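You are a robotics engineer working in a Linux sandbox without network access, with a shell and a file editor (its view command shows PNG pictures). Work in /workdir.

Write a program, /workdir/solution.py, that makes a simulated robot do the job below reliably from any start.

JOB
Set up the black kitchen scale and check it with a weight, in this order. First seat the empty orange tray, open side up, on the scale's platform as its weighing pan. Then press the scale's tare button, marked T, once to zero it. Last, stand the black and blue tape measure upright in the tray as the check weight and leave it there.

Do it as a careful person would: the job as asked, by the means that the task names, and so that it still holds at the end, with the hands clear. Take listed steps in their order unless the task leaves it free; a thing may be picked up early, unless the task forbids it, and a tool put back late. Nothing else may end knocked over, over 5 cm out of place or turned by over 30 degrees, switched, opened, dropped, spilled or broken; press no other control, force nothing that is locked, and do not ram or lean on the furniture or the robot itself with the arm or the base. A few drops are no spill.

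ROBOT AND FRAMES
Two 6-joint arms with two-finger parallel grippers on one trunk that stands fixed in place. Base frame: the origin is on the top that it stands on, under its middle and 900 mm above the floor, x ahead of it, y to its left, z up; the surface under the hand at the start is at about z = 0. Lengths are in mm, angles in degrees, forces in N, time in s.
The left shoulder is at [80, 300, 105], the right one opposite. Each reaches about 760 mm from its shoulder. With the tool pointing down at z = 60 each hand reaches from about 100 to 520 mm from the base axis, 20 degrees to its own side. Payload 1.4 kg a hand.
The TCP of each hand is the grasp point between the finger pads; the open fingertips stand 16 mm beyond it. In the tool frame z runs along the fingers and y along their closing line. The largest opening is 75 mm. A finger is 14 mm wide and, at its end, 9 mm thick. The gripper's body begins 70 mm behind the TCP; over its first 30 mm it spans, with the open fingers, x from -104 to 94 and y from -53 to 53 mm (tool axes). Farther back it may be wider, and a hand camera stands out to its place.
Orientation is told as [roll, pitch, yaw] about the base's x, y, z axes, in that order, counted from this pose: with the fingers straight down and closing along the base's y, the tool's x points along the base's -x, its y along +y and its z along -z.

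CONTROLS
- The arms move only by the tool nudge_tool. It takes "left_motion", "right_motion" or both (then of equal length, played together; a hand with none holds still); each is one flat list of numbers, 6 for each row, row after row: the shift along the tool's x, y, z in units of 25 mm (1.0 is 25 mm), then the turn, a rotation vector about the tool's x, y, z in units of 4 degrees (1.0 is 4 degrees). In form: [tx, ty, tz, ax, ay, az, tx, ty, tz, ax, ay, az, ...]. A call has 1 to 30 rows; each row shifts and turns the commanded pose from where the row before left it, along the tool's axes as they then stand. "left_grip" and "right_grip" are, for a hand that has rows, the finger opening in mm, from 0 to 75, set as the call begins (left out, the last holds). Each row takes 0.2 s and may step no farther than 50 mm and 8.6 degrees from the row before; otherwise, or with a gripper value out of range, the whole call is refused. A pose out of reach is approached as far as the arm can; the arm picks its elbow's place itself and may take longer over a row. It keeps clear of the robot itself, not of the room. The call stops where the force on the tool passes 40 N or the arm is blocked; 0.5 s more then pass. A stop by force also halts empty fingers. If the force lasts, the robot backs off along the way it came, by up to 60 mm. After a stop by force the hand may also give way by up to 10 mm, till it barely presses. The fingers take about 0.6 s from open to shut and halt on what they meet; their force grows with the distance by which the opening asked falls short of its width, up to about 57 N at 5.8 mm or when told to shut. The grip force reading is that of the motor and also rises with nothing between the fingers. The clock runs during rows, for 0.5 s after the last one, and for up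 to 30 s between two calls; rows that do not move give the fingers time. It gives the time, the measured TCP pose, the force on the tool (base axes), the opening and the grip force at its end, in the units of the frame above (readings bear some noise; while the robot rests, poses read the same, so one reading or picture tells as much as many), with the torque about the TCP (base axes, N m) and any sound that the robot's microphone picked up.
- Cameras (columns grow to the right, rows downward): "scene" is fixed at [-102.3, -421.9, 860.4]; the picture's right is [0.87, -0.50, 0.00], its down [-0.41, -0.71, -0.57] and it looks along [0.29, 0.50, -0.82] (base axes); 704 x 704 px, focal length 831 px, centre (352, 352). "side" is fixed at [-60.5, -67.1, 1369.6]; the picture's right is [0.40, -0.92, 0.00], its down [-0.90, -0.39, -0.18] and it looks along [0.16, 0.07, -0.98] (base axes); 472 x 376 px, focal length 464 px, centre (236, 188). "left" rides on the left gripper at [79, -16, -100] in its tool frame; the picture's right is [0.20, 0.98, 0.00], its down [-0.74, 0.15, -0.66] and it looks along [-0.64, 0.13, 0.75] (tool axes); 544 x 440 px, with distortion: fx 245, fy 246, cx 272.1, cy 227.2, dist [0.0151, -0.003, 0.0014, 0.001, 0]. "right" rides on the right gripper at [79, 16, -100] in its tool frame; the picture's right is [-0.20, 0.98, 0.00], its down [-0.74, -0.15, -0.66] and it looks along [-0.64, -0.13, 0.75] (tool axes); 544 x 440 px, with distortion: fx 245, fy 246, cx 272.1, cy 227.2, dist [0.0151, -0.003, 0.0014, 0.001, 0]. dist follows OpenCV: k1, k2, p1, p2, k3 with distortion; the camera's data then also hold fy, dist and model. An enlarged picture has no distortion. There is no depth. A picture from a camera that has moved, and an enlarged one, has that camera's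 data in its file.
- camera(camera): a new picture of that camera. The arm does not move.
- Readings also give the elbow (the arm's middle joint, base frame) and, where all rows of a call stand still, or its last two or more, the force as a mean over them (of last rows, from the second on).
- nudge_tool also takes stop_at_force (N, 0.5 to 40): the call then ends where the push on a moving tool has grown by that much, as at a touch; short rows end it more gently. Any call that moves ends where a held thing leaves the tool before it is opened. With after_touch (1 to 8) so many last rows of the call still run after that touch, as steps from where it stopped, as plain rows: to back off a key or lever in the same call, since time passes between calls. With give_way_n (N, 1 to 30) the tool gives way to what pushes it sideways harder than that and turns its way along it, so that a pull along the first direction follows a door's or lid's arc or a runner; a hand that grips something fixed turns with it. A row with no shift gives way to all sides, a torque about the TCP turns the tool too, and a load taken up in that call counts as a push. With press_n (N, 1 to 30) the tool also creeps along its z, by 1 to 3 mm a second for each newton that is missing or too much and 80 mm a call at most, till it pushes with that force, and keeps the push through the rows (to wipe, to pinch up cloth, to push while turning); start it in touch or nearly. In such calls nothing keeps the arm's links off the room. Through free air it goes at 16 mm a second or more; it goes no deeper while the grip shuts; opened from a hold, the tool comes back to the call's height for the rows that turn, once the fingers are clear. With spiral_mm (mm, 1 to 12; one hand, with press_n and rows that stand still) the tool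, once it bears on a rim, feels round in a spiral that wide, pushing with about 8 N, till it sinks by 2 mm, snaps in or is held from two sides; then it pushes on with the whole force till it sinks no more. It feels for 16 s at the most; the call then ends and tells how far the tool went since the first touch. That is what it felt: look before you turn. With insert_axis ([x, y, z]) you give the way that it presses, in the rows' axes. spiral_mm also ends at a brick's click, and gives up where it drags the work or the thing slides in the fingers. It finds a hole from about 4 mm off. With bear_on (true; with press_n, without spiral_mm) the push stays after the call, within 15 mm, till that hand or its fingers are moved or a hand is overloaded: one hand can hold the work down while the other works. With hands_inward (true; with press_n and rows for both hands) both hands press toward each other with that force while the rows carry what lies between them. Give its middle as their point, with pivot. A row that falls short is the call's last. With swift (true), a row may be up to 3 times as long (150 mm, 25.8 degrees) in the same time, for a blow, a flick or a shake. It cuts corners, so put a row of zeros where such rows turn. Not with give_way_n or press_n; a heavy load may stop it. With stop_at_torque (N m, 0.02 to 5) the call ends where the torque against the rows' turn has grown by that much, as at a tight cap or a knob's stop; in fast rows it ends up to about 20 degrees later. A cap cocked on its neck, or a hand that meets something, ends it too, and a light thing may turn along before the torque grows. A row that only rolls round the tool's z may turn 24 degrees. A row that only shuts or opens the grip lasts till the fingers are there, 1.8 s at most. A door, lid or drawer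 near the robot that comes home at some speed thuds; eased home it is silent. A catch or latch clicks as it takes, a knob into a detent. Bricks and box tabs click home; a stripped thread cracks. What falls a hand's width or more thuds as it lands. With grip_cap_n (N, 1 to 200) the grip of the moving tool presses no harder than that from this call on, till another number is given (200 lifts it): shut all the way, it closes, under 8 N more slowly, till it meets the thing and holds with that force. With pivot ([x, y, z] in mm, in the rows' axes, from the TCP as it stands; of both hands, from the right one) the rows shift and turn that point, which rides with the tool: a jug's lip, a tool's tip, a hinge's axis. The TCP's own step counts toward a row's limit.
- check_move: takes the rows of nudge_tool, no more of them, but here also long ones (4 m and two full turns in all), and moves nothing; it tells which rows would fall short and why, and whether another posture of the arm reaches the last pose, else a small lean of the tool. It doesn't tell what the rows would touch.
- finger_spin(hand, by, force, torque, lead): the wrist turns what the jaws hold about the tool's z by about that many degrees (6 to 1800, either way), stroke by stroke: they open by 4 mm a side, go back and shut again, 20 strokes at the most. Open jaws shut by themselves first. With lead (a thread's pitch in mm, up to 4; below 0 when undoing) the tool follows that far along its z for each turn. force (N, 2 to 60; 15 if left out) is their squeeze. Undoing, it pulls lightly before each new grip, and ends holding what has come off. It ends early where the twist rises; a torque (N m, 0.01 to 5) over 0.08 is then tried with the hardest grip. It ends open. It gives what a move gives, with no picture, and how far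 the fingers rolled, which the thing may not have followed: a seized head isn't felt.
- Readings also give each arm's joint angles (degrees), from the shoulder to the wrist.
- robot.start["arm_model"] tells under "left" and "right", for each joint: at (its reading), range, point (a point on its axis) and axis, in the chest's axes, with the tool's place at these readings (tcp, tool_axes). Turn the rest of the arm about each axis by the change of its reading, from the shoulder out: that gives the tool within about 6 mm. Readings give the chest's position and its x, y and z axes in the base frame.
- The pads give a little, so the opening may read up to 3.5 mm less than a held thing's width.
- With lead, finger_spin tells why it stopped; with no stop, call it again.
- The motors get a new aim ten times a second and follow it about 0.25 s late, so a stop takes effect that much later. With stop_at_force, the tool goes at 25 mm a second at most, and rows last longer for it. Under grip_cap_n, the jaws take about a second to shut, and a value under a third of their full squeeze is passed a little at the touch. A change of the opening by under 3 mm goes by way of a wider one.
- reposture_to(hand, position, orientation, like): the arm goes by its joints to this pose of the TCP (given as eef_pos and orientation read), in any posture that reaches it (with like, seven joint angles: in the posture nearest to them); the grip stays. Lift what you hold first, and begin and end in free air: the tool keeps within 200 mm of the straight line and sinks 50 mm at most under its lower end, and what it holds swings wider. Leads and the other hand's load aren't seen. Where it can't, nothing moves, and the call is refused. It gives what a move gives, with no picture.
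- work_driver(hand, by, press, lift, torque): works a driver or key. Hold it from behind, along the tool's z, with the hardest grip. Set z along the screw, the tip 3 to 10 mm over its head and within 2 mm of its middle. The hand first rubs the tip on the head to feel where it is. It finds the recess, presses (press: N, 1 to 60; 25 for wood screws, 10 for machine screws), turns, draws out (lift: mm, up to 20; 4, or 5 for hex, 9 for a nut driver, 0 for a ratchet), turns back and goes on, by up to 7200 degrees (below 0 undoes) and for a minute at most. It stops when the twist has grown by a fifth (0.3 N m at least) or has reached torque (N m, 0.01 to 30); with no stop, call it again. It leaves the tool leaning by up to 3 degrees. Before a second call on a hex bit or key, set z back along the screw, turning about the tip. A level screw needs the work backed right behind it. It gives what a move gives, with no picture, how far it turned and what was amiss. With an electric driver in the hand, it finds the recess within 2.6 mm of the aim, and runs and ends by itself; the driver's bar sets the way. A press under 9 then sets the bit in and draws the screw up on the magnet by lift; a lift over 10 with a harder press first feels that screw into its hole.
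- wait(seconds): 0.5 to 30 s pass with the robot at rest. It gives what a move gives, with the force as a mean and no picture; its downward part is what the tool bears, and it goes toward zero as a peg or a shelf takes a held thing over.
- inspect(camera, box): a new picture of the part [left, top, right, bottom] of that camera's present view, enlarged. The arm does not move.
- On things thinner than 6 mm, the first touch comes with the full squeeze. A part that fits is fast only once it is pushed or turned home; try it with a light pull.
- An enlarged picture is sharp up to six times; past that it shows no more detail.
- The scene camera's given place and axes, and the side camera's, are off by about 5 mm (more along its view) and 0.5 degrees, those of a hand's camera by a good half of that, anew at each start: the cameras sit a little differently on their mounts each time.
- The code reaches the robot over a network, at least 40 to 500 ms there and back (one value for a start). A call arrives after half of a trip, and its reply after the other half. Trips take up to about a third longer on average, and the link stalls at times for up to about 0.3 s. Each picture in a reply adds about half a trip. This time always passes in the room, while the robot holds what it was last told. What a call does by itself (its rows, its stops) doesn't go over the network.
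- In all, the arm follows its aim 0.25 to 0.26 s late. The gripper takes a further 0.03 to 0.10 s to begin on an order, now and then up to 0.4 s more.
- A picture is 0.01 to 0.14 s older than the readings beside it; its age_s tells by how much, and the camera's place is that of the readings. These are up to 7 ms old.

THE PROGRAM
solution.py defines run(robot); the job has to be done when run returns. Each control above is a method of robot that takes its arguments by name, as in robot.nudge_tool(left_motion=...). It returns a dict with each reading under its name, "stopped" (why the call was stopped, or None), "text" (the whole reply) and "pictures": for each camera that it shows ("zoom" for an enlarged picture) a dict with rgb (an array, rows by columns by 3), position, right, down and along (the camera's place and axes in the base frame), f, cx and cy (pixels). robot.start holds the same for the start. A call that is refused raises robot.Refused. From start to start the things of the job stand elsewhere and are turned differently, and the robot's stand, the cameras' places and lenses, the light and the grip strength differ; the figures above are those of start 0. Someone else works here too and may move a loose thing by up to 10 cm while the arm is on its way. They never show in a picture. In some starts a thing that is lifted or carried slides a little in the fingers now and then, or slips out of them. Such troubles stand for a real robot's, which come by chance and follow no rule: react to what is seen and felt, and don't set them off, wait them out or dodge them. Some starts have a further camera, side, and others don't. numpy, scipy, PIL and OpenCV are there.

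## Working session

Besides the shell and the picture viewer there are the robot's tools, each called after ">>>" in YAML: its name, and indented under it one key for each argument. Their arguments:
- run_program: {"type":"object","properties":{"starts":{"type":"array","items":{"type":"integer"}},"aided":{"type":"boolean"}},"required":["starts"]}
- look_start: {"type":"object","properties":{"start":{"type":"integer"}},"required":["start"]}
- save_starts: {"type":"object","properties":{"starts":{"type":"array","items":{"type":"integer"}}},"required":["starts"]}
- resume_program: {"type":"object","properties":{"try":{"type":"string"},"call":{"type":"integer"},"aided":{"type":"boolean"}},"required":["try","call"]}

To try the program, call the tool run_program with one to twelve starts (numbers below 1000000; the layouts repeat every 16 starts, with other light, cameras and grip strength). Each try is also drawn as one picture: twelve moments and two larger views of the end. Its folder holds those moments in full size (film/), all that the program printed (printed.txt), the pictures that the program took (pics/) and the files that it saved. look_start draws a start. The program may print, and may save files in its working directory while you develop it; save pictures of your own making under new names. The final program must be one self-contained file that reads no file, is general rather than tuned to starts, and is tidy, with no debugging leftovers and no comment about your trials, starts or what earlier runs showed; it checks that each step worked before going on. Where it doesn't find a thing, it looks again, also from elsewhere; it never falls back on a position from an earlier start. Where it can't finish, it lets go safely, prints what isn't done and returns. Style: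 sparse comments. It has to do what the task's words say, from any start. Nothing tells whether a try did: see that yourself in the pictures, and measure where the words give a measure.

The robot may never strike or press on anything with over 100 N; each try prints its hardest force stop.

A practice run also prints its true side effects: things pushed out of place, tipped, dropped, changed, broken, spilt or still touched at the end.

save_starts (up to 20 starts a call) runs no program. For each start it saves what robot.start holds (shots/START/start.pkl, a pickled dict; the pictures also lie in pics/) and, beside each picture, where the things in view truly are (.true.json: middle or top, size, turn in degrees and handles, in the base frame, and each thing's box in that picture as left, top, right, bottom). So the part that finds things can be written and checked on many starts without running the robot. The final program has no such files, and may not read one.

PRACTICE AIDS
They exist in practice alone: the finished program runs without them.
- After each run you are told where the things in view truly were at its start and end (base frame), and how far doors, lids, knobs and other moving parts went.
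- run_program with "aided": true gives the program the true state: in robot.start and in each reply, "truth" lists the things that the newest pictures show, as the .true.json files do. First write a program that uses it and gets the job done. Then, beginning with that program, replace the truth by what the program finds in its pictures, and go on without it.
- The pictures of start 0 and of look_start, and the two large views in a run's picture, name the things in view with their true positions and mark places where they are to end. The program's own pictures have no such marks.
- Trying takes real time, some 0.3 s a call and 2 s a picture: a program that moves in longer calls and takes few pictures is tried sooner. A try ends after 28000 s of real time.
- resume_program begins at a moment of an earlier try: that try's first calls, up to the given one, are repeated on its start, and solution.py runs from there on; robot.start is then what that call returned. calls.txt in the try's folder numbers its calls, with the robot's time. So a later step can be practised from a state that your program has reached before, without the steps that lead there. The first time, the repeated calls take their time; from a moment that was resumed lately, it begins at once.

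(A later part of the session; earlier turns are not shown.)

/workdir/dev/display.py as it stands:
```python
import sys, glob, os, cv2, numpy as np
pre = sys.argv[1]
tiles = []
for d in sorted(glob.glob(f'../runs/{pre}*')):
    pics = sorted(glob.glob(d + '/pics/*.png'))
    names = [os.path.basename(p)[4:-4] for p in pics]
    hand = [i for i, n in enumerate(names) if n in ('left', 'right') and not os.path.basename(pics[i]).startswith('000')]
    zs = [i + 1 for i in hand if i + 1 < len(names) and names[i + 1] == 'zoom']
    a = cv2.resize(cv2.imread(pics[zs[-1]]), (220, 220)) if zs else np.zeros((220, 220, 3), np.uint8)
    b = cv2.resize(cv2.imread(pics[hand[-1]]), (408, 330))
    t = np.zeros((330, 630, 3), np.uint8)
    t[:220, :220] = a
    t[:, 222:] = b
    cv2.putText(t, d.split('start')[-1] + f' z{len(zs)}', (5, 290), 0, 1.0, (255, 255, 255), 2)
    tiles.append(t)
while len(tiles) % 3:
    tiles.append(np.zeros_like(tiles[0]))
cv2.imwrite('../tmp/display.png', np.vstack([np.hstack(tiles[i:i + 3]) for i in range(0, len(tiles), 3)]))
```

View /workdir/tmp/display.png

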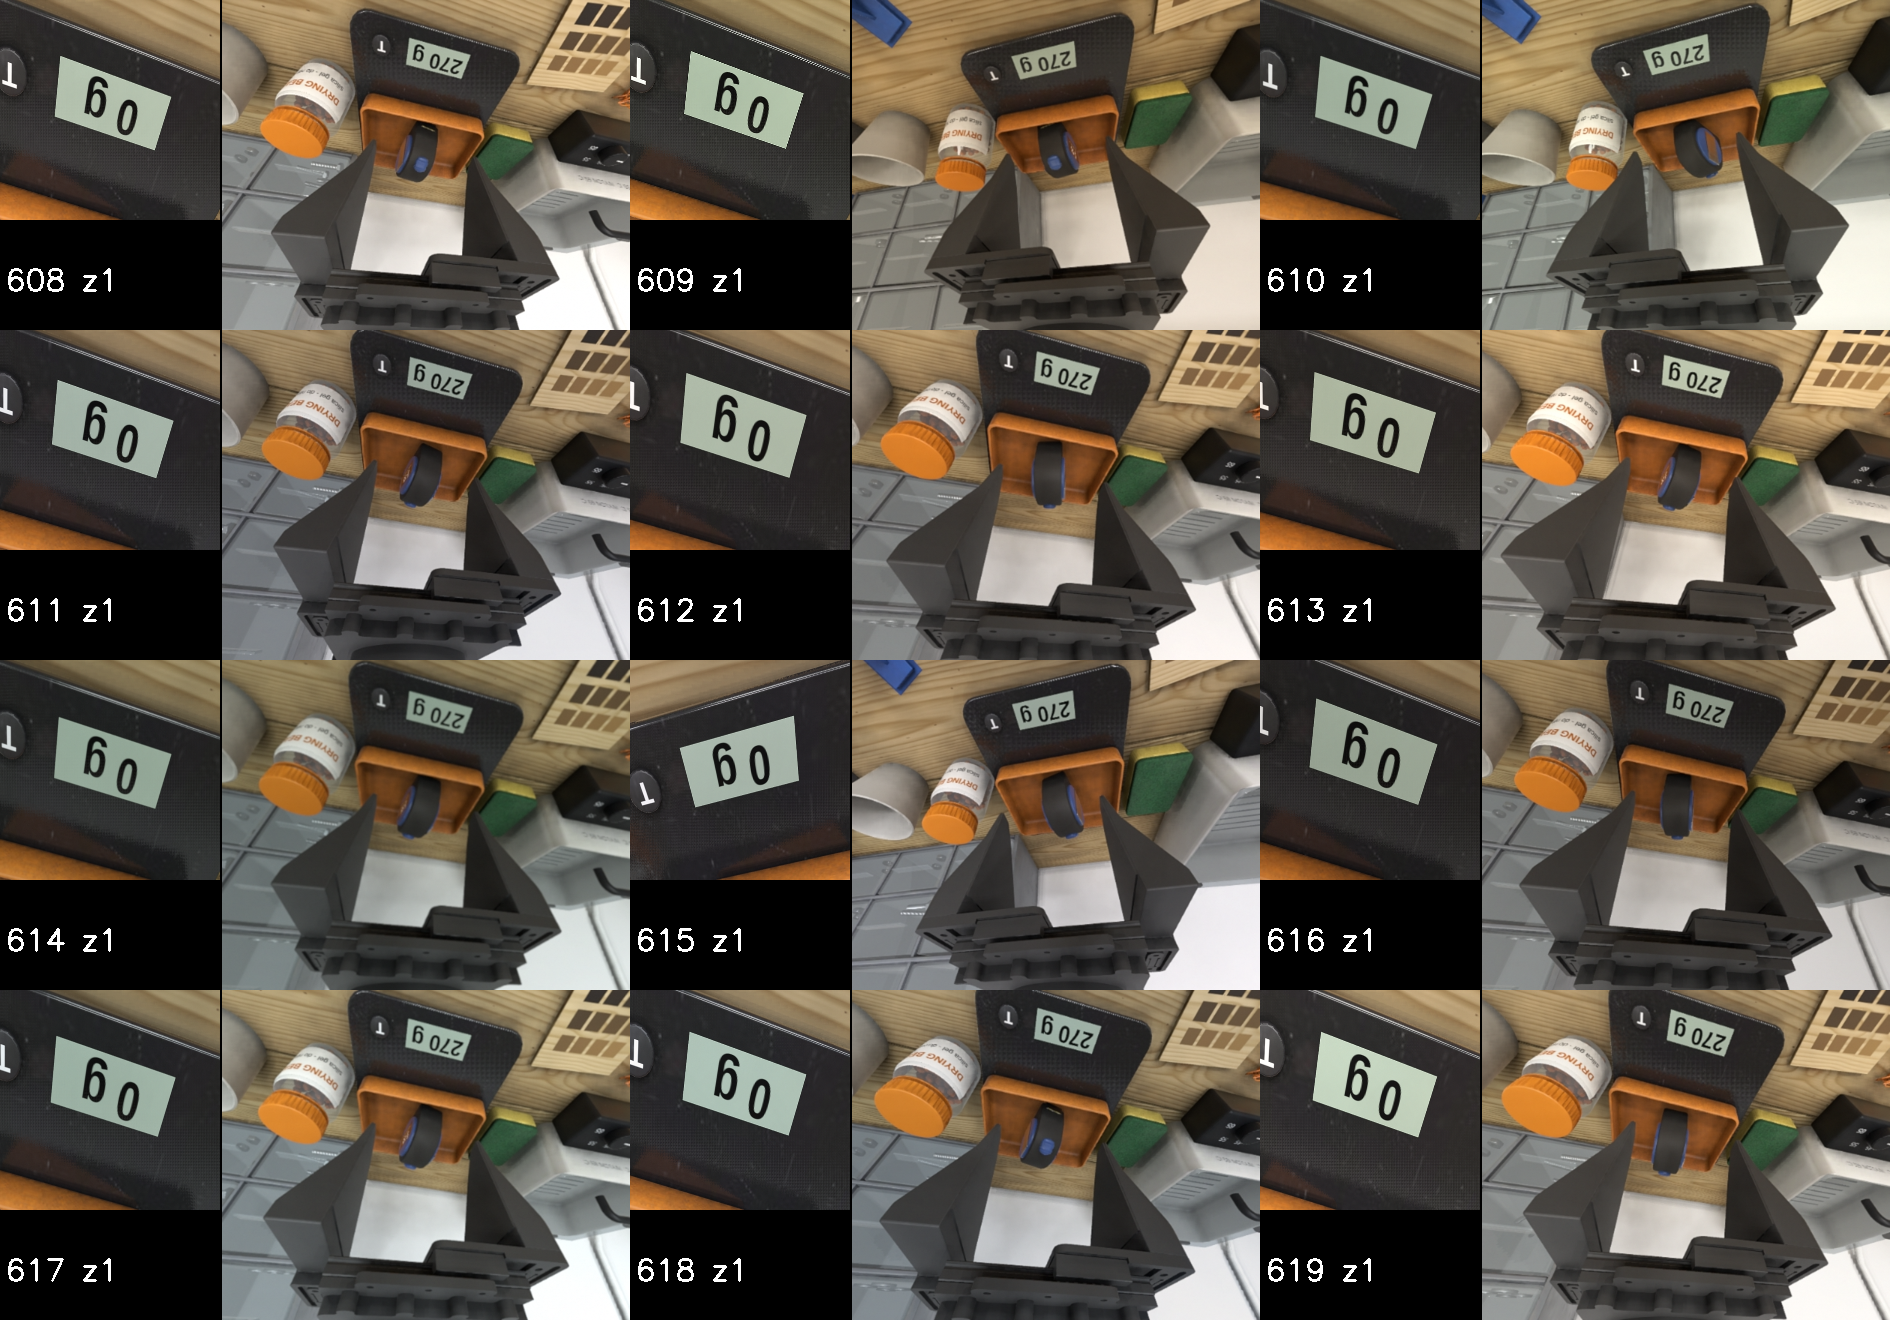

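>>> run_program:
  starts: [620,621,622,623,624,625,626,627,628,629,630,631]

```text
start 620: the program ran to its end; ended at 189 s after 76 calls; force stops 0; side effects: none; picture: runs/050_start620/film.png
truly, at the start (base frame, mm): printed tray middle [240.0, 159.0, 15.0], turned 0.0 degrees; kitchen scale pan top [498.0, 120.0, 18.0], turned -90.0 degrees; kitchen scale tare button middle [394.0, 65.0, 19.0], slid to -0.0 (shut 0.0, open 2.0); tape measure middle [25.0, 124.0, 33.0], turned -41.0 degrees; dryer heat dial middle [432.0, 350.0, 57.0], turned to 0.0 degrees (shut 0.0, open 180.0); failed print middle [370.0, 353.0, 9.0], turned -90.0 degrees; scorched coaster middle [350.0, 265.0, 3.0], turned -82.0 degrees; cleaning cloth middle [298.0, -272.0, 1.0]; sponge middle [510.0, 248.0, 16.0]; glue stick cap middle [230.0, 280.0, 79.0], turned -90.0 degrees; glass cleaner bottle middle [480.0, -320.0, 112.0], turned 110.0 degrees; glue stick middle [230.0, 280.0, 39.0], turned -90.0 degrees; glass cleaner bottle trigger middle [490.0, -349.0, 180.0], turned to -0.0 degrees (shut 0.0, open 20.0); dryer start button middle [435.0, 480.0, 53.0], slid to -0.0 (shut 0.0, open 2.0); printed cube middle [270.0, -135.0, 10.0], turned 95.0 degrees; spool dryer middle [559.0, 410.0, 46.0], turned -90.0 degrees
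truly, at the end (base frame, mm): printed tray middle [502.0, 122.0, 33.0], turned -90.0 degrees; kitchen scale pan top [498.0, 120.0, 18.0], turned -90.0 degrees; kitchen scale tare button middle [394.0, 65.0, 19.0], slid to -0.0 (shut 0.0, open 2.0); tape measure middle [505.0, 121.0, 55.0], turned 15.0 degrees; pair of laser goggles middle [299.0, 464.0, 25.0], turned -86.0 degrees; glue stick cap middle [230.0, 280.0, 79.0], turned -90.0 degrees; clip lever middle [201.0, 337.0, 10.0], turned to -0.0 degrees (shut 0.0, open 35.0); plywood coaster middle [225.0, 580.0, 3.0], turned -87.0 degrees; glue stick middle [230.0, 280.0, 39.0], turned -90.0 degrees; dryer start button middle [435.0, 480.0, 53.0], slid to -0.0 (shut 0.0, open 2.0); failed print middle [370.0, 353.0, 9.0], turned -90.0 degrees; clip lever middle [387.0, 549.0, 10.0], turned to -0.0 degrees (shut 0.0, open 35.0); binder clip middle [384.0, 547.0, 5.0], turned -60.0 degrees; engraver mains cord middle [322.0, 661.0, 21.0]; dryer heat dial middle [432.0, 350.0, 57.0], turned to 0.0 degrees (shut 0.0, open 180.0); cleaning cloth middle [298.0, -272.0, 1.0]
truly, parts that move: kitchen scale tare button slides from 0 (shut) to 2 (open) mm: -0 at the start, -0 to -0 on the way, -0 at the end; dryer heat dial turns from 0 (shut) to 180 (open) degrees: 0 at the start, 0 to 0 on the way, 0 at the end; glass cleaner bottle trigger turns from 0 (shut) to 20 (open) degrees: -0 at the start, -0 to -0 on the way, -0 at the end; dryer start button slides from 0 (shut) to 2 (open) mm: -0 at the start, -0 to -0 on the way, -0 at the end; clip lever turns from 0 (shut) to 35 (open) degrees: -0 at the start, -0 to -0 on the way, -0 at the end; clip lever turns from 0 (shut) to 35 (open) degrees: -0 at the start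, -0 to -0 on the way, -0 at the end; clip lever turns from 0 (shut) to 35 (open) degrees: -0 at the start, -0 to -0 on the way, -0 at the end; dryer lid turns from 0 (shut) to 100 (open) degrees: -0 at the start, -0 to -0 on the way, -0 at the end
Done.

start 621: the program ran to its end; ended at 198 s after 75 calls; force stops 0; side effects: none; picture: runs/050_start621/film.png
truly, at the start (base frame, mm): printed tray middle [240.0, 109.0, 15.0], turned 0.0 degrees; kitchen scale pan top [498.0, 70.0, 18.0], turned -90.0 degrees; kitchen scale tare button middle [394.0, 15.0, 19.0], slid to -0.0 (shut 0.0, open 2.0); tape measure middle [81.0, -111.0, 33.0], turned 0.0 degrees; dryer heat dial middle [432.0, 300.0, 57.0], turned to 0.0 degrees (shut 0.0, open 180.0); failed print middle [370.0, 303.0, 9.0], turned -90.0 degrees; printed knob middle [350.0, -175.0, 13.0], turned 132.0 degrees; printed block middle [450.0, -250.0, 18.0], turned -90.0 degrees; printed cup middle [450.0, -150.0, 38.0], turned -90.0 degrees; scorched coaster middle [350.0, 215.0, 3.0], turned -82.0 degrees; dryer start button middle [435.0, 430.0, 53.0], slid to -0.0 (shut 0.0, open 2.0); glass cleaner bottle middle [480.0, -370.0, 112.0], turned 110.0 degrees; printed cube middle [270.0, -185.0, 10.0], turned 95.0 degrees; sponge middle [510.0, 198.0, 16.0]; cleaning cloth middle [298.0, -322.0, 1.0]; glue stick cap middle [230.0, 230.0, 79.0], turned -90.0 degrees
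truly, at the end (base frame, mm): printed tray middle [499.0, 73.0, 33.0], turned -90.0 degrees; kitchen scale pan top [498.0, 70.0, 18.0], turned -90.0 degrees; kitchen scale tare button middle [394.0, 15.0, 19.0], slid to -0.0 (shut 0.0, open 2.0); tape measure middle [500.0, 72.0, 55.0], turned -16.0 degrees; pair of laser goggles middle [299.0, 414.0, 25.0], turned -86.0 degrees; plywood coaster middle [225.0, 530.0, 3.0], turned -87.0 degrees; clip lever middle [201.0, 287.0, 10.0], turned to -0.0 degrees (shut 0.0, open 35.0); cleaning cloth middle [298.0, -322.0, 1.0]; engraver mains cord middle [322.0, 611.0, 21.0]; binder clip middle [201.0, 284.0, 5.0], turned 10.0 degrees; glue stick cap middle [230.0, 230.0, 79.0], turned -90.0 degrees; clip lever middle [387.0, 499.0, 10.0], turned to -0.0 degrees (shut 0.0, open 35.0); binder clip middle [384.0, 497.0, 5.0], turned -60.0 degrees; glue stick middle [230.0, 230.0, 39.0], turned -90.0 degrees; dryer start button middle [435.0, 430.0, 53.0], slid to -0.0 (shut 0.0, open 2.0); glass cleaner bottle trigger middle [490.0, -399.0, 180.0], turned to -0.0 degrees (shut 0.0, open 20.0)
truly, parts that move: kitchen scale tare button slides from 0 (shut) to 2 (open) mm: -0 at the start, -0 to -0 on the way, -0 at the end; dryer heat dial turns from 0 (shut) to 180 (open) degrees: 0 at the start, 0 to 0 on the way, 0 at the end; dryer start button slides from 0 (shut) to 2 (open) mm: -0 at the start, -0 to -0 on the way, -0 at the end; glass cleaner bottle trigger turns from 0 (shut) to 20 (open) degrees: -0 at the start, -0 to -0 on the way, -0 at the end; clip lever turns from 0 (shut) to 35 (open) degrees: -0 at the start, -0 to -0 on the way, -0 at the end; clip lever turns from 0 (shut) to 35 (open) degrees: -0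 at the start, -0 to -0 on the way, -0 at the end; clip lever turns from 0 (shut) to 35 (open) degrees: -0 at the start, -0 to -0 on the way, -0 at the end; dryer lid turns from 0 (shut) to 100 (open) degrees: -0 at the start, -0 to -0 on the way, -0 at the end
Done.

start 622: the program ran to its end; ended at 205 s after 75 calls; force stops 0; side effects: none; picture: runs/050_start622/film.png
truly, at the start (base frame, mm): printed tray middle [190.0, 59.0, 15.0], turned 0.0 degrees; kitchen scale pan top [448.0, 20.0, 18.0], turned -90.0 degrees; kitchen scale tare button middle [344.0, -35.0, 19.0], slid to -0.0 (shut 0.0, open 2.0); tape measure middle [17.0, -113.0, 33.0], turned 73.0 degrees; dryer heat dial middle [382.0, 250.0, 57.0], turned to 0.0 degrees (shut 0.0, open 180.0); printed cup middle [400.0, -200.0, 38.0], turned -90.0 degrees; dryer start button middle [385.0, 380.0, 53.0], slid to -0.0 (shut 0.0, open 2.0); lid middle [410.0, -100.0, 94.0], turned -90.0 degrees; printed block middle [400.0, -300.0, 18.0], turned -90.0 degrees; dryer lid middle [533.0, 310.0, 98.0], turned to -0.0 degrees (shut 0.0, open 100.0); printed knob middle [300.0, -225.0, 13.0], turned 132.0 degrees; spool dryer middle [509.0, 310.0, 46.0], turned -90.0 degrees; bead jar middle [410.0, -100.0, 49.0], turned -90.0 degrees; failed print middle [320.0, 253.0, 9.0], turned -90.0 degrees; bolt middle [576.0, -262.0, 119.0], turned -83.0 degrees; sponge middle [460.0, 148.0, 16.0]
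truly, at the end (base frame, mm): printed tray middle [457.0, 28.0, 33.0], turned -91.0 degrees; kitchen scale pan top [448.0, 20.0, 18.0], turned -90.0 degrees; kitchen scale tare button middle [344.0, -35.0, 19.0], slid to -0.0 (shut 0.0, open 2.0); tape measure middle [456.0, 28.0, 55.0], turned 14.0 degrees; plywood coaster middle [175.0, 480.0, 3.0], turned -87.0 degrees; pair of laser goggles middle [249.0, 364.0, 25.0], turned -86.0 degrees; engraver mains cord middle [272.0, 561.0, 21.0]; cleaning cloth middle [248.0, -372.0, 1.0]; glass cleaner bottle trigger middle [440.0, -449.0, 180.0], turned to -0.0 degrees (shut 0.0, open 20.0); clip lever middle [337.0, 449.0, 10.0], turned to -0.0 degrees (shut 0.0, open 35.0); binder clip middle [334.0, 447.0, 5.0], turned -60.0 degrees; glass cleaner bottle middle [430.0, -420.0, 112.0], turned 110.0 degrees; dryer start button middle [385.0, 380.0, 53.0], slid to -0.0 (shut 0.0, open 2.0); engraver plug middle [420.0, 548.0, 48.0], turned -90.0 degrees; printed cube middle [160.0, -235.0, 10.0], turned 58.0 degrees; printed cube middle [220.0, -235.0, 10.0], turned 95.0 degrees
truly, parts that move: kitchen scale tare button slides from 0 (shut) to 2 (open) mm: -0 at the start, -0 to -0 on the way, -0 at the end; dryer heat dial turns from 0 (shut) to 180 (open) degrees: 0 at the start, 0 to 0 on the way, 0 at the end; dryer start button slides from 0 (shut) to 2 (open) mm: -0 at the start, -0 to -0 on the way, -0 at the end; dryer lid turns from 0 (shut) to 100 (open) degrees: -0 at the start, -0 to -0 on the way, -0 at the end; engraver power switch turns from -12 (shut) to 12 (open) degrees: -12 at the start, -12 to -12 on the way, -12 at the end; clip lever turns from 0 (shut) to 35 (open) degrees: -0 at the start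, -0 to -0 on the way, -0 at the end; engraver start button slides from 0 (shut) to 2 (open) mm: -0 at the start, -0 to -0 on the way, -0 at the end; clip lever turns from 0 (shut) to 35 (open) degrees: -0 at the start, -0 to -0 on the way, -0 at the end
Done.

start 623: the program ran to its end; ended at 251 s after 83 calls; force stops 0; side effects: none; picture: runs/050_start623/film.png
truly, at the start (base frame, mm): printed tray middle [240.0, 59.0, 15.0], turned 0.0 degrees; kitchen scale pan top [498.0, 20.0, 18.0], turned -90.0 degrees; kitchen scale tare button middle [394.0, -35.0, 19.0], slid to -0.0 (shut 0.0, open 2.0); tape measure middle [10.0, -120.0, 33.0], turned -180.0 degrees; dryer heat dial middle [432.0, 250.0, 57.0], turned to 0.0 degrees (shut 0.0, open 180.0); dryer start button middle [435.0, 380.0, 53.0], slid to -0.0 (shut 0.0, open 2.0); printed block middle [450.0, -300.0, 18.0], turned -90.0 degrees; failed print middle [370.0, 253.0, 9.0], turned -90.0 degrees; printed knob middle [350.0, -225.0, 13.0], turned 132.0 degrees; glass cleaner bottle middle [480.0, -420.0, 112.0], turned 110.0 degrees; printed cup middle [450.0, -200.0, 38.0], turned -90.0 degrees; spool dryer middle [559.0, 310.0, 46.0], turned -90.0 degrees; cleaning cloth middle [298.0, -372.0, 1.0]; glass cleaner bottle trigger middle [490.0, -449.0, 180.0], turned to -0.0 degrees (shut 0.0, open 20.0); pair of laser goggles middle [299.0, 364.0, 25.0], turned -86.0 degrees; scorched coaster middle [350.0, 165.0, 3.0], turned -82.0 degrees
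truly, at the end (base frame, mm): printed tray middle [503.0, 17.0, 33.0], turned -90.0 degrees; kitchen scale pan top [498.0, 20.0, 18.0], turned -90.0 degrees; kitchen scale tare button middle [394.0, -35.0, 19.0], slid to -0.0 (shut 0.0, open 2.0); tape measure middle [512.0, 20.0, 55.0], turned -16.0 degrees; plywood coaster middle [225.0, 480.0, 3.0], turned -87.0 degrees; pair of laser goggles middle [299.0, 364.0, 25.0], turned -86.0 degrees; engraver mains cord middle [322.0, 561.0, 21.0]; cleaning cloth middle [298.0, -372.0, 1.0]; clip lever middle [387.0, 449.0, 10.0], turned to -0.0 degrees (shut 0.0, open 35.0); binder clip middle [384.0, 447.0, 5.0], turned -60.0 degrees; clip lever middle [201.0, 237.0, 10.0], turned to -0.0 degrees (shut 0.0, open 35.0); dryer start button middle [435.0, 380.0, 53.0], slid to -0.0 (shut 0.0, open 2.0); binder clip middle [201.0, 234.0, 5.0], turned 10.0 degrees; printed cube middle [210.0, -235.0, 10.0], turned 58.0 degrees; glue stick cap middle [230.0, 180.0, 79.0], turned -90.0 degrees; printed cube middle [270.0, -235.0, 10.0], turned 95.0 degrees
truly, parts that move: kitchen scale tare button slides from 0 (shut) to 2 (open) mm: -0 at the start, -0 to -0 on the way, -0 at the end; dryer heat dial turns from 0 (shut) to 180 (open) degrees: 0 at the start, 0 to 0 on the way, 0 at the end; dryer start button slides from 0 (shut) to 2 (open) mm: -0 at the start, -0 to -0 on the way, -0 at the end; glass cleaner bottle trigger turns from 0 (shut) to 20 (open) degrees: -0 at the start, -0 to -0 on the way, -0 at the end; engraver power switch turns from -12 (shut) to 12 (open) degrees: -12 at the start, -12 to -12 on the way, -12 at the end; clip lever turns from 0 (shut) to 35 (open) degrees: -0 at the start, -0 to -0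 on the way, -0 at the end; clip lever turns from 0 (shut) to 35 (open) degrees: -0 at the start, -0 to -0 on the way, -0 at the end; dryer lid turns from 0 (shut) to 100 (open) degrees: -0 at the start, -0 to -0 on the way, -0 at the end
Done.

start 624: the program ran to its end; ended at 244 s after 83 calls; force stops 0; side effects: none; picture: runs/050_start624/film.png
truly, at the start (base frame, mm): printed tray middle [219.0, 134.0, 15.0], turned 7.0 degrees; kitchen scale pan top [498.0, 70.0, 18.0], turned -90.0 degrees; kitchen scale tare button middle [394.0, 15.0, 19.0], slid to -0.0 (shut 0.0, open 2.0); tape measure middle [60.0, -126.0, 33.0], turned 47.0 degrees; dryer heat dial middle [432.0, 300.0, 57.0], turned to 0.0 degrees (shut 0.0, open 180.0); failed print middle [370.0, 303.0, 9.0], turned -90.0 degrees; printed knob middle [350.0, -175.0, 13.0], turned 132.0 degrees; printed block middle [450.0, -250.0, 18.0], turned -90.0 degrees; printed cup middle [450.0, -150.0, 38.0], turned -90.0 degrees; scorched coaster middle [350.0, 215.0, 3.0], turned -82.0 degrees; dryer start button middle [435.0, 430.0, 53.0], slid to -0.0 (shut 0.0, open 2.0); printed cube middle [270.0, -185.0, 10.0], turned 95.0 degrees; glass cleaner bottle middle [480.0, -370.0, 112.0], turned 110.0 degrees; sponge middle [510.0, 198.0, 16.0]; spool dryer middle [559.0, 360.0, 46.0], turned -90.0 degrees; glue stick cap middle [230.0, 230.0, 79.0], turned -90.0 degrees
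truly, at the end (base frame, mm): printed tray middle [505.0, 70.0, 33.0], turned -90.0 degrees; kitchen scale pan top [498.0, 70.0, 18.0], turned -90.0 degrees; kitchen scale tare button middle [394.0, 15.0, 19.0], slid to -0.0 (shut 0.0, open 2.0); tape measure middle [507.0, 69.0, 55.0], turned 165.0 degrees; pair of laser goggles middle [299.0, 414.0, 25.0], turned -86.0 degrees; plywood coaster middle [225.0, 530.0, 3.0], turned -87.0 degrees; clip lever middle [201.0, 287.0, 10.0], turned to -0.0 degrees (shut 0.0, open 35.0); binder clip middle [201.0, 284.0, 5.0], turned 10.0 degrees; glue stick cap middle [230.0, 230.0, 79.0], turned -90.0 degrees; engraver mains cord middle [322.0, 611.0, 21.0]; cleaning cloth middle [298.0, -322.0, 1.0]; clip lever middle [387.0, 499.0, 10.0], turned to -0.0 degrees (shut 0.0, open 35.0); engraver power switch middle [237.0, 705.0, 52.0], turned to -12.0 degrees (shut -12.0, open 12.0); glue stick middle [230.0, 230.0, 39.0], turned -90.0 degrees; binder clip middle [384.0, 497.0, 5.0], turned -60.0 degrees; dryer start button middle [435.0, 430.0, 53.0], slid to -0.0 (shut 0.0, open 2.0)
truly, parts that move: kitchen scale tare button slides from 0 (shut) to 2 (open) mm: -0 at the start, -0 to -0 on the way, -0 at the end; dryer heat dial turns from 0 (shut) to 180 (open) degrees: 0 at the start, 0 to 0 on the way, 0 at the end; dryer start button slides from 0 (shut) to 2 (open) mm: -0 at the start, -0 to -0 on the way, -0 at the end; glass cleaner bottle trigger turns from 0 (shut) to 20 (open) degrees: -0 at the start, -0 to -0 on the way, -0 at the end; clip lever turns from 0 (shut) to 35 (open) degrees: -0 at the start, -0 to -0 on the way, -0 at the end; engraver power switch turns from -12 (shut) to 12 (open) degrees: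 -12 at the start, -12 to -12 on the way, -12 at the end; clip lever turns from 0 (shut) to 35 (open) degrees: -0 at the start, -0 to -0 on the way, -0 at the end; clip lever turns from 0 (shut) to 35 (open) degrees: -0 at the start, -0 to -0 on the way, -0 at the end
Done.

start 625: the program ran to its end; ended at 225 s after 80 calls; force stops 0; side effects: none; picture: runs/050_start625/film.png
truly, at the start (base frame, mm): printed tray middle [240.0, 59.0, 15.0], turned 0.0 degrees; kitchen scale pan top [498.0, 20.0, 18.0], turned -90.0 degrees; kitchen scale tare button middle [394.0, -35.0, 19.0], slid to -0.0 (shut 0.0, open 2.0); tape measure middle [82.0, -82.0, 33.0], turned -35.0 degrees; dryer heat dial middle [432.0, 250.0, 57.0], turned to 0.0 degrees (shut 0.0, open 180.0); dryer start button middle [435.0, 380.0, 53.0], slid to -0.0 (shut 0.0, open 2.0); printed block middle [450.0, -300.0, 18.0], turned -90.0 degrees; failed print middle [370.0, 253.0, 9.0], turned -90.0 degrees; printed knob middle [350.0, -225.0, 13.0], turned 132.0 degrees; printed cup middle [450.0, -200.0, 38.0], turned -90.0 degrees; glass cleaner bottle middle [480.0, -420.0, 112.0], turned 110.0 degrees; spool dryer middle [559.0, 310.0, 46.0], turned -90.0 degrees; cleaning cloth middle [298.0, -372.0, 1.0]; glass cleaner bottle trigger middle [490.0, -449.0, 180.0], turned to -0.0 degrees (shut 0.0, open 20.0); printed cube middle [270.0, -235.0, 10.0], turned 95.0 degrees; pair of laser goggles middle [299.0, 364.0, 25.0], turned -86.0 degrees
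truly, at the end (base frame, mm): printed tray middle [502.0, 22.0, 33.0], turned -90.0 degrees; kitchen scale pan top [498.0, 20.0, 18.0], turned -90.0 degrees; kitchen scale tare button middle [394.0, -35.0, 19.0], slid to -0.0 (shut 0.0, open 2.0); tape measure middle [500.0, 22.0, 55.0], turned -165.0 degrees; plywood coaster middle [225.0, 480.0, 3.0], turned -87.0 degrees; pair of laser goggles middle [299.0, 364.0, 25.0], turned -86.0 degrees; cleaning cloth middle [298.0, -372.0, 1.0]; clip lever middle [387.0, 449.0, 10.0], turned to -0.0 degrees (shut 0.0, open 35.0); binder clip middle [384.0, 447.0, 5.0], turned -60.0 degrees; clip lever middle [201.0, 237.0, 10.0], turned to -0.0 degrees (shut 0.0, open 35.0); binder clip middle [201.0, 234.0, 5.0], turned 10.0 degrees; dryer start button middle [435.0, 380.0, 53.0], slid to -0.0 (shut 0.0, open 2.0); glue stick cap middle [230.0, 180.0, 79.0], turned -90.0 degrees; printed cube middle [210.0, -235.0, 10.0], turned 58.0 degrees; glass cleaner bottle trigger middle [490.0, -449.0, 180.0], turned to -0.0 degrees (shut 0.0, open 20.0); printed cube middle [270.0, -235.0, 10.0], turned 95.0 degrees
truly, parts that move: kitchen scale tare button slides from 0 (shut) to 2 (open) mm: -0 at the start, -0 to -0 on the way, -0 at the end; dryer heat dial turns from 0 (shut) to 180 (open) degrees: 0 at the start, 0 to 0 on the way, 0 at the end; dryer start button slides from 0 (shut) to 2 (open) mm: -0 at the start, -0 to -0 on the way, -0 at the end; glass cleaner bottle trigger turns from 0 (shut) to 20 (open) degrees: -0 at the start, -0 to -0 on the way, -0 at the end; clip lever turns from 0 (shut) to 35 (open) degrees: -0 at the start, -0 to -0 on the way, -0 at the end; clip lever turns from 0 (shut) to 35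 (open) degrees: -0 at the start, -0 to -0 on the way, -0 at the end; dryer lid turns from 0 (shut) to 100 (open) degrees: -0 at the start, -0 to -0 on the way, -0 at the end; clip lever turns from 0 (shut) to 35 (open) degrees: -0 at the start, -0 to -0 on the way, -0 at the end
Done.

start 626: the program ran to its end; ended at 206 s after 78 calls; force stops 0; side effects: none; picture: runs/050_start626/film.png
truly, at the start (base frame, mm): printed tray middle [240.0, 59.0, 15.0], turned 0.0 degrees; kitchen scale pan top [498.0, 20.0, 18.0], turned -90.0 degrees; kitchen scale tare button middle [394.0, -35.0, 19.0], slid to -0.0 (shut 0.0, open 2.0); tape measure middle [102.0, 60.0, 33.0], turned 151.0 degrees; dryer heat dial middle [432.0, 250.0, 57.0], turned to 0.0 degrees (shut 0.0, open 180.0); dryer start button middle [435.0, 380.0, 53.0], slid to -0.0 (shut 0.0, open 2.0); printed block middle [450.0, -300.0, 18.0], turned -90.0 degrees; failed print middle [370.0, 253.0, 9.0], turned -90.0 degrees; printed knob middle [350.0, -225.0, 13.0], turned 132.0 degrees; glass cleaner bottle middle [480.0, -420.0, 112.0], turned 110.0 degrees; printed cup middle [450.0, -200.0, 38.0], turned -90.0 degrees; spool dryer middle [559.0, 310.0, 46.0], turned -90.0 degrees; cleaning cloth middle [298.0, -372.0, 1.0]; pair of laser goggles middle [299.0, 364.0, 25.0], turned -86.0 degrees; glass cleaner bottle trigger middle [490.0, -449.0, 180.0], turned to -0.0 degrees (shut 0.0, open 20.0); scorched coaster middle [350.0, 165.0, 3.0], turned -82.0 degrees
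truly, at the end (base frame, mm): printed tray middle [501.0, 24.0, 33.0], turned -90.0 degrees; kitchen scale pan top [498.0, 20.0, 18.0], turned -90.0 degrees; kitchen scale tare button middle [394.0, -35.0, 19.0], slid to -0.0 (shut 0.0, open 2.0); tape measure middle [505.0, 23.0, 55.0], turned 30.0 degrees; plywood coaster middle [225.0, 480.0, 3.0], turned -87.0 degrees; pair of laser goggles middle [299.0, 364.0, 25.0], turned -86.0 degrees; engraver mains cord middle [322.0, 561.0, 21.0]; cleaning cloth middle [298.0, -372.0, 1.0]; clip lever middle [387.0, 449.0, 10.0], turned to -0.0 degrees (shut 0.0, open 35.0); binder clip middle [384.0, 447.0, 5.0], turned -60.0 degrees; clip lever middle [201.0, 237.0, 10.0], turned to -0.0 degrees (shut 0.0, open 35.0); dryer start button middle [435.0, 380.0, 53.0], slid to -0.0 (shut 0.0, open 2.0); binder clip middle [201.0, 234.0, 5.0], turned 10.0 degrees; printed cube middle [210.0, -235.0, 10.0], turned 58.0 degrees; glue stick cap middle [230.0, 180.0, 79.0], turned -90.0 degrees; glass cleaner bottle trigger middle [490.0, -449.0, 180.0], turned to -0.0 degrees (shut 0.0, open 20.0)
truly, parts that move: kitchen scale tare button slides from 0 (shut) to 2 (open) mm: -0 at the start, -0 to -0 on the way, -0 at the end; dryer heat dial turns from 0 (shut) to 180 (open) degrees: 0 at the start, 0 to 0 on the way, 0 at the end; dryer start button slides from 0 (shut) to 2 (open) mm: -0 at the start, -0 to -0 on the way, -0 at the end; glass cleaner bottle trigger turns from 0 (shut) to 20 (open) degrees: -0 at the start, -0 to -0 on the way, -0 at the end; clip lever turns from 0 (shut) to 35 (open) degrees: -0 at the start, -0 to -0 on the way, -0 at the end; clip lever turns from 0 (shut) to 35 (open) degrees: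 -0 at the start, -0 to -0 on the way, -0 at the end; dryer lid turns from 0 (shut) to 100 (open) degrees: -0 at the start, -0 to -0 on the way, -0 at the end; clip lever turns from 0 (shut) to 35 (open) degrees: -0 at the start, -0 to -0 on the way, -0 at the end
Done.

start 627: the program ran to its end; ended at 202 s after 77 calls; force stops 0; side effects: none; picture: runs/050_start627/film.png
truly, at the start (base frame, mm): printed tray middle [240.0, 109.0, 15.0], turned 0.0 degrees; kitchen scale pan top [498.0, 70.0, 18.0], turned -90.0 degrees; kitchen scale tare button middle [394.0, 15.0, 19.0], slid to -0.0 (shut 0.0, open 2.0); tape measure middle [121.0, -117.0, 33.0], turned -158.0 degrees; dryer heat dial middle [432.0, 300.0, 57.0], turned to 0.0 degrees (shut 0.0, open 180.0); failed print middle [370.0, 303.0, 9.0], turned -90.0 degrees; printed knob middle [350.0, -175.0, 13.0], turned 132.0 degrees; printed block middle [450.0, -250.0, 18.0], turned -90.0 degrees; printed cup middle [450.0, -150.0, 38.0], turned -90.0 degrees; dryer start button middle [435.0, 430.0, 53.0], slid to -0.0 (shut 0.0, open 2.0); scorched coaster middle [350.0, 215.0, 3.0], turned -82.0 degrees; printed cube middle [270.0, -185.0, 10.0], turned 95.0 degrees; glass cleaner bottle middle [480.0, -370.0, 112.0], turned 110.0 degrees; lid middle [460.0, -50.0, 94.0], turned -90.0 degrees; glue stick cap middle [230.0, 230.0, 79.0], turned -90.0 degrees; sponge middle [510.0, 198.0, 16.0]
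truly, at the end (base frame, mm): printed tray middle [499.0, 73.0, 33.0], turned -90.0 degrees; kitchen scale pan top [498.0, 70.0, 18.0], turned -90.0 degrees; kitchen scale tare button middle [394.0, 15.0, 19.0], slid to -0.0 (shut 0.0, open 2.0); tape measure middle [501.0, 74.0, 55.0], turned -15.0 degrees; pair of laser goggles middle [299.0, 414.0, 25.0], turned -86.0 degrees; plywood coaster middle [225.0, 530.0, 3.0], turned -87.0 degrees; engraver mains cord middle [322.0, 611.0, 21.0]; clip lever middle [201.0, 287.0, 10.0], turned to -0.0 degrees (shut 0.0, open 35.0); binder clip middle [201.0, 284.0, 5.0], turned 10.0 degrees; glue stick cap middle [230.0, 230.0, 79.0], turned -90.0 degrees; engraver power switch middle [237.0, 705.0, 52.0], turned to -12.0 degrees (shut -12.0, open 12.0); cleaning cloth middle [298.0, -322.0, 1.0]; clip lever middle [387.0, 499.0, 10.0], turned to -0.0 degrees (shut 0.0, open 35.0); binder clip middle [384.0, 497.0, 5.0], turned -60.0 degrees; dryer start button middle [435.0, 430.0, 53.0], slid to -0.0 (shut 0.0, open 2.0); glue stick middle [230.0, 230.0, 39.0], turned -90.0 degrees
truly, parts that move: kitchen scale tare button slides from 0 (shut) to 2 (open) mm: -0 at the start, -0 to -0 on the way, -0 at the end; dryer heat dial turns from 0 (shut) to 180 (open) degrees: 0 at the start, 0 to 0 on the way, 0 at the end; dryer start button slides from 0 (shut) to 2 (open) mm: -0 at the start, -0 to -0 on the way, -0 at the end; glass cleaner bottle trigger turns from 0 (shut) to 20 (open) degrees: -0 at the start, -0 to -0 on the way, -0 at the end; clip lever turns from 0 (shut) to 35 (open) degrees: -0 at the start, -0 to -0 on the way, -0 at the end; engraver power switch turns from -12 (shut) to 12 (open) degrees: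 -12 at the start, -12 to -12 on the way, -12 at the end; clip lever turns from 0 (shut) to 35 (open) degrees: -0 at the start, -0 to -0 on the way, -0 at the end; clip lever turns from 0 (shut) to 35 (open) degrees: -0 at the start, -0 to -0 on the way, -0 at the end
Done.

start 628: the program ran to its end; ended at 264 s after 91 calls; force stops 0; side effects: none; picture: runs/050_start628/film.png
truly, at the start (base frame, mm): printed tray middle [190.0, 109.0, 15.0], turned 0.0 degrees; kitchen scale pan top [448.0, 70.0, 18.0], turned -90.0 degrees; kitchen scale tare button middle [344.0, 15.0, 19.0], slid to -0.0 (shut 0.0, open 2.0); tape measure middle [26.0, -139.0, 33.0], turned -18.0 degrees; dryer heat dial middle [382.0, 300.0, 57.0], turned to 0.0 degrees (shut 0.0, open 180.0); printed block middle [400.0, -250.0, 18.0], turned -90.0 degrees; printed cup middle [400.0, -150.0, 38.0], turned -90.0 degrees; failed print middle [320.0, 303.0, 9.0], turned -90.0 degrees; printed knob middle [300.0, -175.0, 13.0], turned 132.0 degrees; glass cleaner bottle middle [430.0, -370.0, 112.0], turned 110.0 degrees; dryer lid middle [533.0, 360.0, 98.0], turned to -0.0 degrees (shut 0.0, open 100.0); dryer start button middle [385.0, 430.0, 53.0], slid to -0.0 (shut 0.0, open 2.0); spool dryer middle [509.0, 360.0, 46.0], turned -90.0 degrees; sponge middle [460.0, 198.0, 16.0]; lid middle [410.0, -50.0, 94.0], turned -90.0 degrees; scorched coaster middle [300.0, 215.0, 3.0], turned -82.0 degrees
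truly, at the end (base frame, mm): printed tray middle [447.0, 73.0, 33.0], turned -90.0 degrees; kitchen scale tare button middle [344.0, 15.0, 19.0], slid to -0.0 (shut 0.0, open 2.0); tape measure middle [447.0, 74.0, 55.0], turned 14.0 degrees; pair of laser goggles middle [249.0, 414.0, 25.0], turned -86.0 degrees; plywood coaster middle [175.0, 530.0, 3.0], turned -87.0 degrees; engraver mains cord middle [272.0, 611.0, 21.0]; cleaning cloth middle [248.0, -322.0, 1.0]; glass cleaner bottle trigger middle [440.0, -399.0, 180.0], turned to -0.0 degrees (shut 0.0, open 20.0); clip lever middle [151.0, 287.0, 10.0], turned to -0.0 degrees (shut 0.0, open 35.0); glue stick cap middle [180.0, 230.0, 79.0], turned -90.0 degrees; glass cleaner bottle middle [430.0, -370.0, 112.0], turned 110.0 degrees; glue stick middle [180.0, 230.0, 39.0], turned -90.0 degrees; failed print middle [320.0, 303.0, 9.0], turned -90.0 degrees; dryer heat dial middle [382.0, 300.0, 57.0], turned to 0.0 degrees (shut 0.0, open 180.0); printed cube middle [160.0, -185.0, 10.0], turned 58.0 degrees; printed cube middle [220.0, -185.0, 10.0], turned 95.0 degrees
truly, parts that move: kitchen scale tare button slides from 0 (shut) to 2 (open) mm: -0 at the start, -0 to -0 on the way, -0 at the end; dryer heat dial turns from 0 (shut) to 180 (open) degrees: 0 at the start, 0 to 0 on the way, 0 at the end; dryer lid turns from 0 (shut) to 100 (open) degrees: -0 at the start, -0 to -0 on the way, -0 at the end; dryer start button slides from 0 (shut) to 2 (open) mm: -0 at the start, -0 to -0 on the way, -0 at the end; glass cleaner bottle trigger turns from 0 (shut) to 20 (open) degrees: -0 at the start, -0 to -0 on the way, -0 at the end; clip lever turns from 0 (shut) to 35 (open) degrees: -0 at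 the start, -0 to -0 on the way, -0 at the end; clip lever turns from 0 (shut) to 35 (open) degrees: -0 at the start, -0 to -0 on the way, -0 at the end; engraver power switch turns from -12 (shut) to 12 (open) degrees: -12 at the start, -12 to -12 on the way, -12 at the end
Done.

start 629: the program ran to its end; ended at 205 s after 78 calls; force stops 0; side effects: none; picture: runs/050_start629/film.png
truly, at the start (base frame, mm): printed tray middle [240.0, 109.0, 15.0], turned 0.0 degrees; kitchen scale pan top [498.0, 70.0, 18.0], turned -90.0 degrees; kitchen scale tare button middle [394.0, 15.0, 19.0], slid to -0.0 (shut 0.0, open 2.0); tape measure middle [72.0, -76.0, 33.0], turned -18.0 degrees; dryer heat dial middle [432.0, 300.0, 57.0], turned to 0.0 degrees (shut 0.0, open 180.0); failed print middle [370.0, 303.0, 9.0], turned -90.0 degrees; printed knob middle [350.0, -175.0, 13.0], turned 132.0 degrees; printed block middle [450.0, -250.0, 18.0], turned -90.0 degrees; printed cup middle [450.0, -150.0, 38.0], turned -90.0 degrees; dryer start button middle [435.0, 430.0, 53.0], slid to -0.0 (shut 0.0, open 2.0); scorched coaster middle [350.0, 215.0, 3.0], turned -82.0 degrees; glass cleaner bottle middle [480.0, -370.0, 112.0], turned 110.0 degrees; spool dryer middle [559.0, 360.0, 46.0], turned -90.0 degrees; sponge middle [510.0, 198.0, 16.0]; cleaning cloth middle [298.0, -322.0, 1.0]; glue stick cap middle [230.0, 230.0, 79.0], turned -90.0 degrees
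truly, at the end (base frame, mm): printed tray middle [502.0, 71.0, 33.0], turned -90.0 degrees; kitchen scale pan top [498.0, 70.0, 18.0], turned -90.0 degrees; kitchen scale tare button middle [394.0, 15.0, 19.0], slid to -0.0 (shut 0.0, open 2.0); tape measure middle [501.0, 69.0, 55.0], turned -15.0 degrees; pair of laser goggles middle [299.0, 414.0, 25.0], turned -86.0 degrees; plywood coaster middle [225.0, 530.0, 3.0], turned -87.0 degrees; clip lever middle [201.0, 287.0, 10.0], turned to -0.0 degrees (shut 0.0, open 35.0); cleaning cloth middle [298.0, -322.0, 1.0]; engraver mains cord middle [322.0, 611.0, 21.0]; binder clip middle [201.0, 284.0, 5.0], turned 10.0 degrees; glue stick cap middle [230.0, 230.0, 79.0], turned -90.0 degrees; clip lever middle [387.0, 499.0, 10.0], turned to -0.0 degrees (shut 0.0, open 35.0); binder clip middle [384.0, 497.0, 5.0], turned -60.0 degrees; glue stick middle [230.0, 230.0, 39.0], turned -90.0 degrees; dryer start button middle [435.0, 430.0, 53.0], slid to -0.0 (shut 0.0, open 2.0); glass cleaner bottle trigger middle [490.0, -399.0, 180.0], turned to -0.0 degrees (shut 0.0, open 20.0)
truly, parts that move: kitchen scale tare button slides from 0 (shut) to 2 (open) mm: -0 at the start, -0 to -0 on the way, -0 at the end; dryer heat dial turns from 0 (shut) to 180 (open) degrees: 0 at the start, 0 to 0 on the way, 0 at the end; dryer start button slides from 0 (shut) to 2 (open) mm: -0 at the start, -0 to -0 on the way, -0 at the end; glass cleaner bottle trigger turns from 0 (shut) to 20 (open) degrees: -0 at the start, -0 to -0 on the way, -0 at the end; clip lever turns from 0 (shut) to 35 (open) degrees: -0 at the start, -0 to -0 on the way, -0 at the end; clip lever turns from 0 (shut) to 35 (open) degrees: -0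 at the start, -0 to -0 on the way, -0 at the end; engraver power switch turns from -12 (shut) to 12 (open) degrees: -12 at the start, -12 to -12 on the way, -12 at the end; clip lever turns from 0 (shut) to 35 (open) degrees: -0 at the start, -0 to -0 on the way, -0 at the end
Done.

start 630: the program ran to its end; ended at 203 s after 72 calls; force stops 0; side effects: none; picture: runs/050_start630/film.png
truly, at the start (base frame, mm): printed tray middle [240.0, 109.0, 15.0], turned 0.0 degrees; kitchen scale pan top [498.0, 70.0, 18.0], turned -90.0 degrees; kitchen scale tare button middle [394.0, 15.0, 19.0], slid to -0.0 (shut 0.0, open 2.0); tape measure middle [71.0, -109.0, 33.0], turned -177.0 degrees; dryer heat dial middle [432.0, 300.0, 57.0], turned to 0.0 degrees (shut 0.0, open 180.0); failed print middle [370.0, 303.0, 9.0], turned -90.0 degrees; printed knob middle [350.0, -175.0, 13.0], turned 132.0 degrees; printed block middle [450.0, -250.0, 18.0], turned -90.0 degrees; printed cup middle [450.0, -150.0, 38.0], turned -90.0 degrees; dryer start button middle [435.0, 430.0, 53.0], slid to -0.0 (shut 0.0, open 2.0); scorched coaster middle [350.0, 215.0, 3.0], turned -82.0 degrees; printed cube middle [270.0, -185.0, 10.0], turned 95.0 degrees; glass cleaner bottle middle [480.0, -370.0, 112.0], turned 110.0 degrees; lid middle [460.0, -50.0, 94.0], turned -90.0 degrees; glue stick cap middle [230.0, 230.0, 79.0], turned -90.0 degrees; cleaning cloth middle [298.0, -322.0, 1.0]
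truly, at the end (base frame, mm): printed tray middle [496.0, 71.0, 33.0], turned -90.0 degrees; kitchen scale pan top [498.0, 70.0, 18.0], turned -90.0 degrees; kitchen scale tare button middle [394.0, 15.0, 19.0], slid to -0.0 (shut 0.0, open 2.0); tape measure middle [502.0, 70.0, 55.0], turned -14.0 degrees; pair of laser goggles middle [299.0, 414.0, 25.0], turned -86.0 degrees; plywood coaster middle [225.0, 530.0, 3.0], turned -87.0 degrees; engraver mains cord middle [322.0, 611.0, 21.0]; clip lever middle [201.0, 287.0, 10.0], turned to -0.0 degrees (shut 0.0, open 35.0); binder clip middle [201.0, 284.0, 5.0], turned 10.0 degrees; engraver power switch middle [237.0, 705.0, 52.0], turned to -12.0 degrees (shut -12.0, open 12.0); glue stick cap middle [230.0, 230.0, 79.0], turned -90.0 degrees; cleaning cloth middle [298.0, -322.0, 1.0]; clip lever middle [387.0, 499.0, 10.0], turned to -0.0 degrees (shut 0.0, open 35.0); binder clip middle [384.0, 497.0, 5.0], turned -60.0 degrees; glue stick middle [230.0, 230.0, 39.0], turned -90.0 degrees; dryer start button middle [435.0, 430.0, 53.0], slid to -0.0 (shut 0.0, open 2.0)
truly, parts that move: kitchen scale tare button slides from 0 (shut) to 2 (open) mm: -0 at the start, -0 to -0 on the way, -0 at the end; dryer heat dial turns from 0 (shut) to 180 (open) degrees: 0 at the start, 0 to 0 on the way, 0 at the end; dryer start button slides from 0 (shut) to 2 (open) mm: -0 at the start, -0 to -0 on the way, -0 at the end; glass cleaner bottle trigger turns from 0 (shut) to 20 (open) degrees: -0 at the start, -0 to -0 on the way, -0 at the end; clip lever turns from 0 (shut) to 35 (open) degrees: -0 at the start, -0 to -0 on the way, -0 at the end; engraver power switch turns from -12 (shut) to 12 (open) degrees: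 -12 at the start, -12 to -12 on the way, -12 at the end; clip lever turns from 0 (shut) to 35 (open) degrees: -0 at the start, -0 to -0 on the way, -0 at the end; clip lever turns from 0 (shut) to 35 (open) degrees: -0 at the start, -0 to -0 on the way, -0 at the end
Done.

start 631: the program ran to its end; ended at 170 s after 70 calls; force stops 0; side effects: none; picture: runs/050_start631/film.png
truly, at the start (base frame, mm): printed tray middle [212.0, -369.0, 15.0], turned -177.0 degrees; kitchen scale pan top [498.0, -430.0, 18.0], turned -90.0 degrees; kitchen scale tare button middle [394.0, -485.0, 19.0], slid to -0.0 (shut 0.0, open 2.0); tape measure middle [-10.0, -550.0, 33.0], turned 166.0 degrees; engraver start button middle [238.0, 270.0, 53.0], slid to -0.0 (shut 0.0, open 2.0); printed bracket middle [220.0, -545.0, 20.0], turned -16.0 degrees; laser head middle [441.0, 265.0, 147.0], slid to -0.0 (shut 0.0, open 310.0); engraver power switch middle [237.0, 205.0, 52.0], turned to -12.0 degrees (shut -12.0, open 12.0); printed gear middle [220.0, -475.0, 4.0], turned -90.0 degrees; sanding block middle [240.0, -620.0, 15.0], turned -10.0 degrees; printed cube middle [210.0, -685.0, 10.0], turned 58.0 degrees; printed gear middle [295.0, -490.0, 4.0], turned -53.0 degrees; printed bracket middle [325.0, -565.0, 20.0], turned 21.0 degrees; engraver gantry middle [452.0, 436.0, 117.0], slid to -0.0 (shut -80.0, open 110.0); printed cube middle [270.0, -685.0, 10.0], turned 95.0 degrees; engraver mains cord middle [322.0, 111.0, 21.0]
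truly, at the end (base frame, mm): printed tray middle [496.0, -425.0, 33.0], turned 90.0 degrees; kitchen scale pan top [498.0, -430.0, 18.0], turned -90.0 degrees; kitchen scale tare button middle [394.0, -485.0, 19.0], slid to -0.0 (shut 0.0, open 2.0); tape measure middle [497.0, -425.0, 55.0], turned 15.0 degrees; printed gear middle [220.0, -475.0, 4.0], turned -90.0 degrees; printed bracket middle [220.0, -545.0, 20.0], turned -16.0 degrees; printed gear middle [295.0, -490.0, 4.0], turned -53.0 degrees; glue stick cap middle [230.0, -270.0, 79.0], turned -90.0 degrees; sanding block middle [240.0, -620.0, 15.0], turned -10.0 degrees; engraver start button middle [238.0, 270.0, 53.0], slid to -0.0 (shut 0.0, open 2.0); printed bracket middle [325.0, -565.0, 20.0], turned 21.0 degrees; glue stick middle [230.0, -270.0, 39.0], turned -90.0 degrees; engraver gantry middle [452.0, 436.0, 117.0], slid to -0.0 (shut -80.0, open 110.0); printed cube middle [210.0, -685.0, 10.0], turned 58.0 degrees; printed cube middle [270.0, -685.0, 10.0], turned 95.0 degrees; engraver power switch middle [237.0, 205.0, 52.0], turned to -12.0 degrees (shut -12.0, open 12.0)
truly, parts that move: kitchen scale tare button slides from 0 (shut) to 2 (open) mm: -0 at the start, -0 to -0 on the way, -0 at the end; engraver start button slides from 0 (shut) to 2 (open) mm: -0 at the start, -0 to -0 on the way, -0 at the end; laser head slides from 0 (shut) to 310 (open) mm: -0 at the start, -0 to -0 on the way, -0 at the end; engraver power switch turns from -12 (shut) to 12 (open) degrees: -12 at the start, -12 to -12 on the way, -12 at the end; engraver gantry slides from -80 (shut) to 110 (open) mm: -0 at the start, -0 to -0 on the way, -0 at the end; dryer heat dial turns from 0 (shut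) to 180 (open) degrees: 0 at the start, 0 to 0 on the way, 0 at the end; clip lever turns from 0 (shut) to 35 (open) degrees: -0 at the start, -0 to -0 on the way, -0 at the end; middle left small parts cabinet drawer slides from 0 (shut) to 125 (open) mm: 0 at the start, 0 to 0 on the way, 0 at the end
Done.
```

```bash
cd /workdir/dev; python3 display.py 050_; cat ../runs/050_*/printed.txt | sort | uniq -c
```

```text
     12 Done.
```

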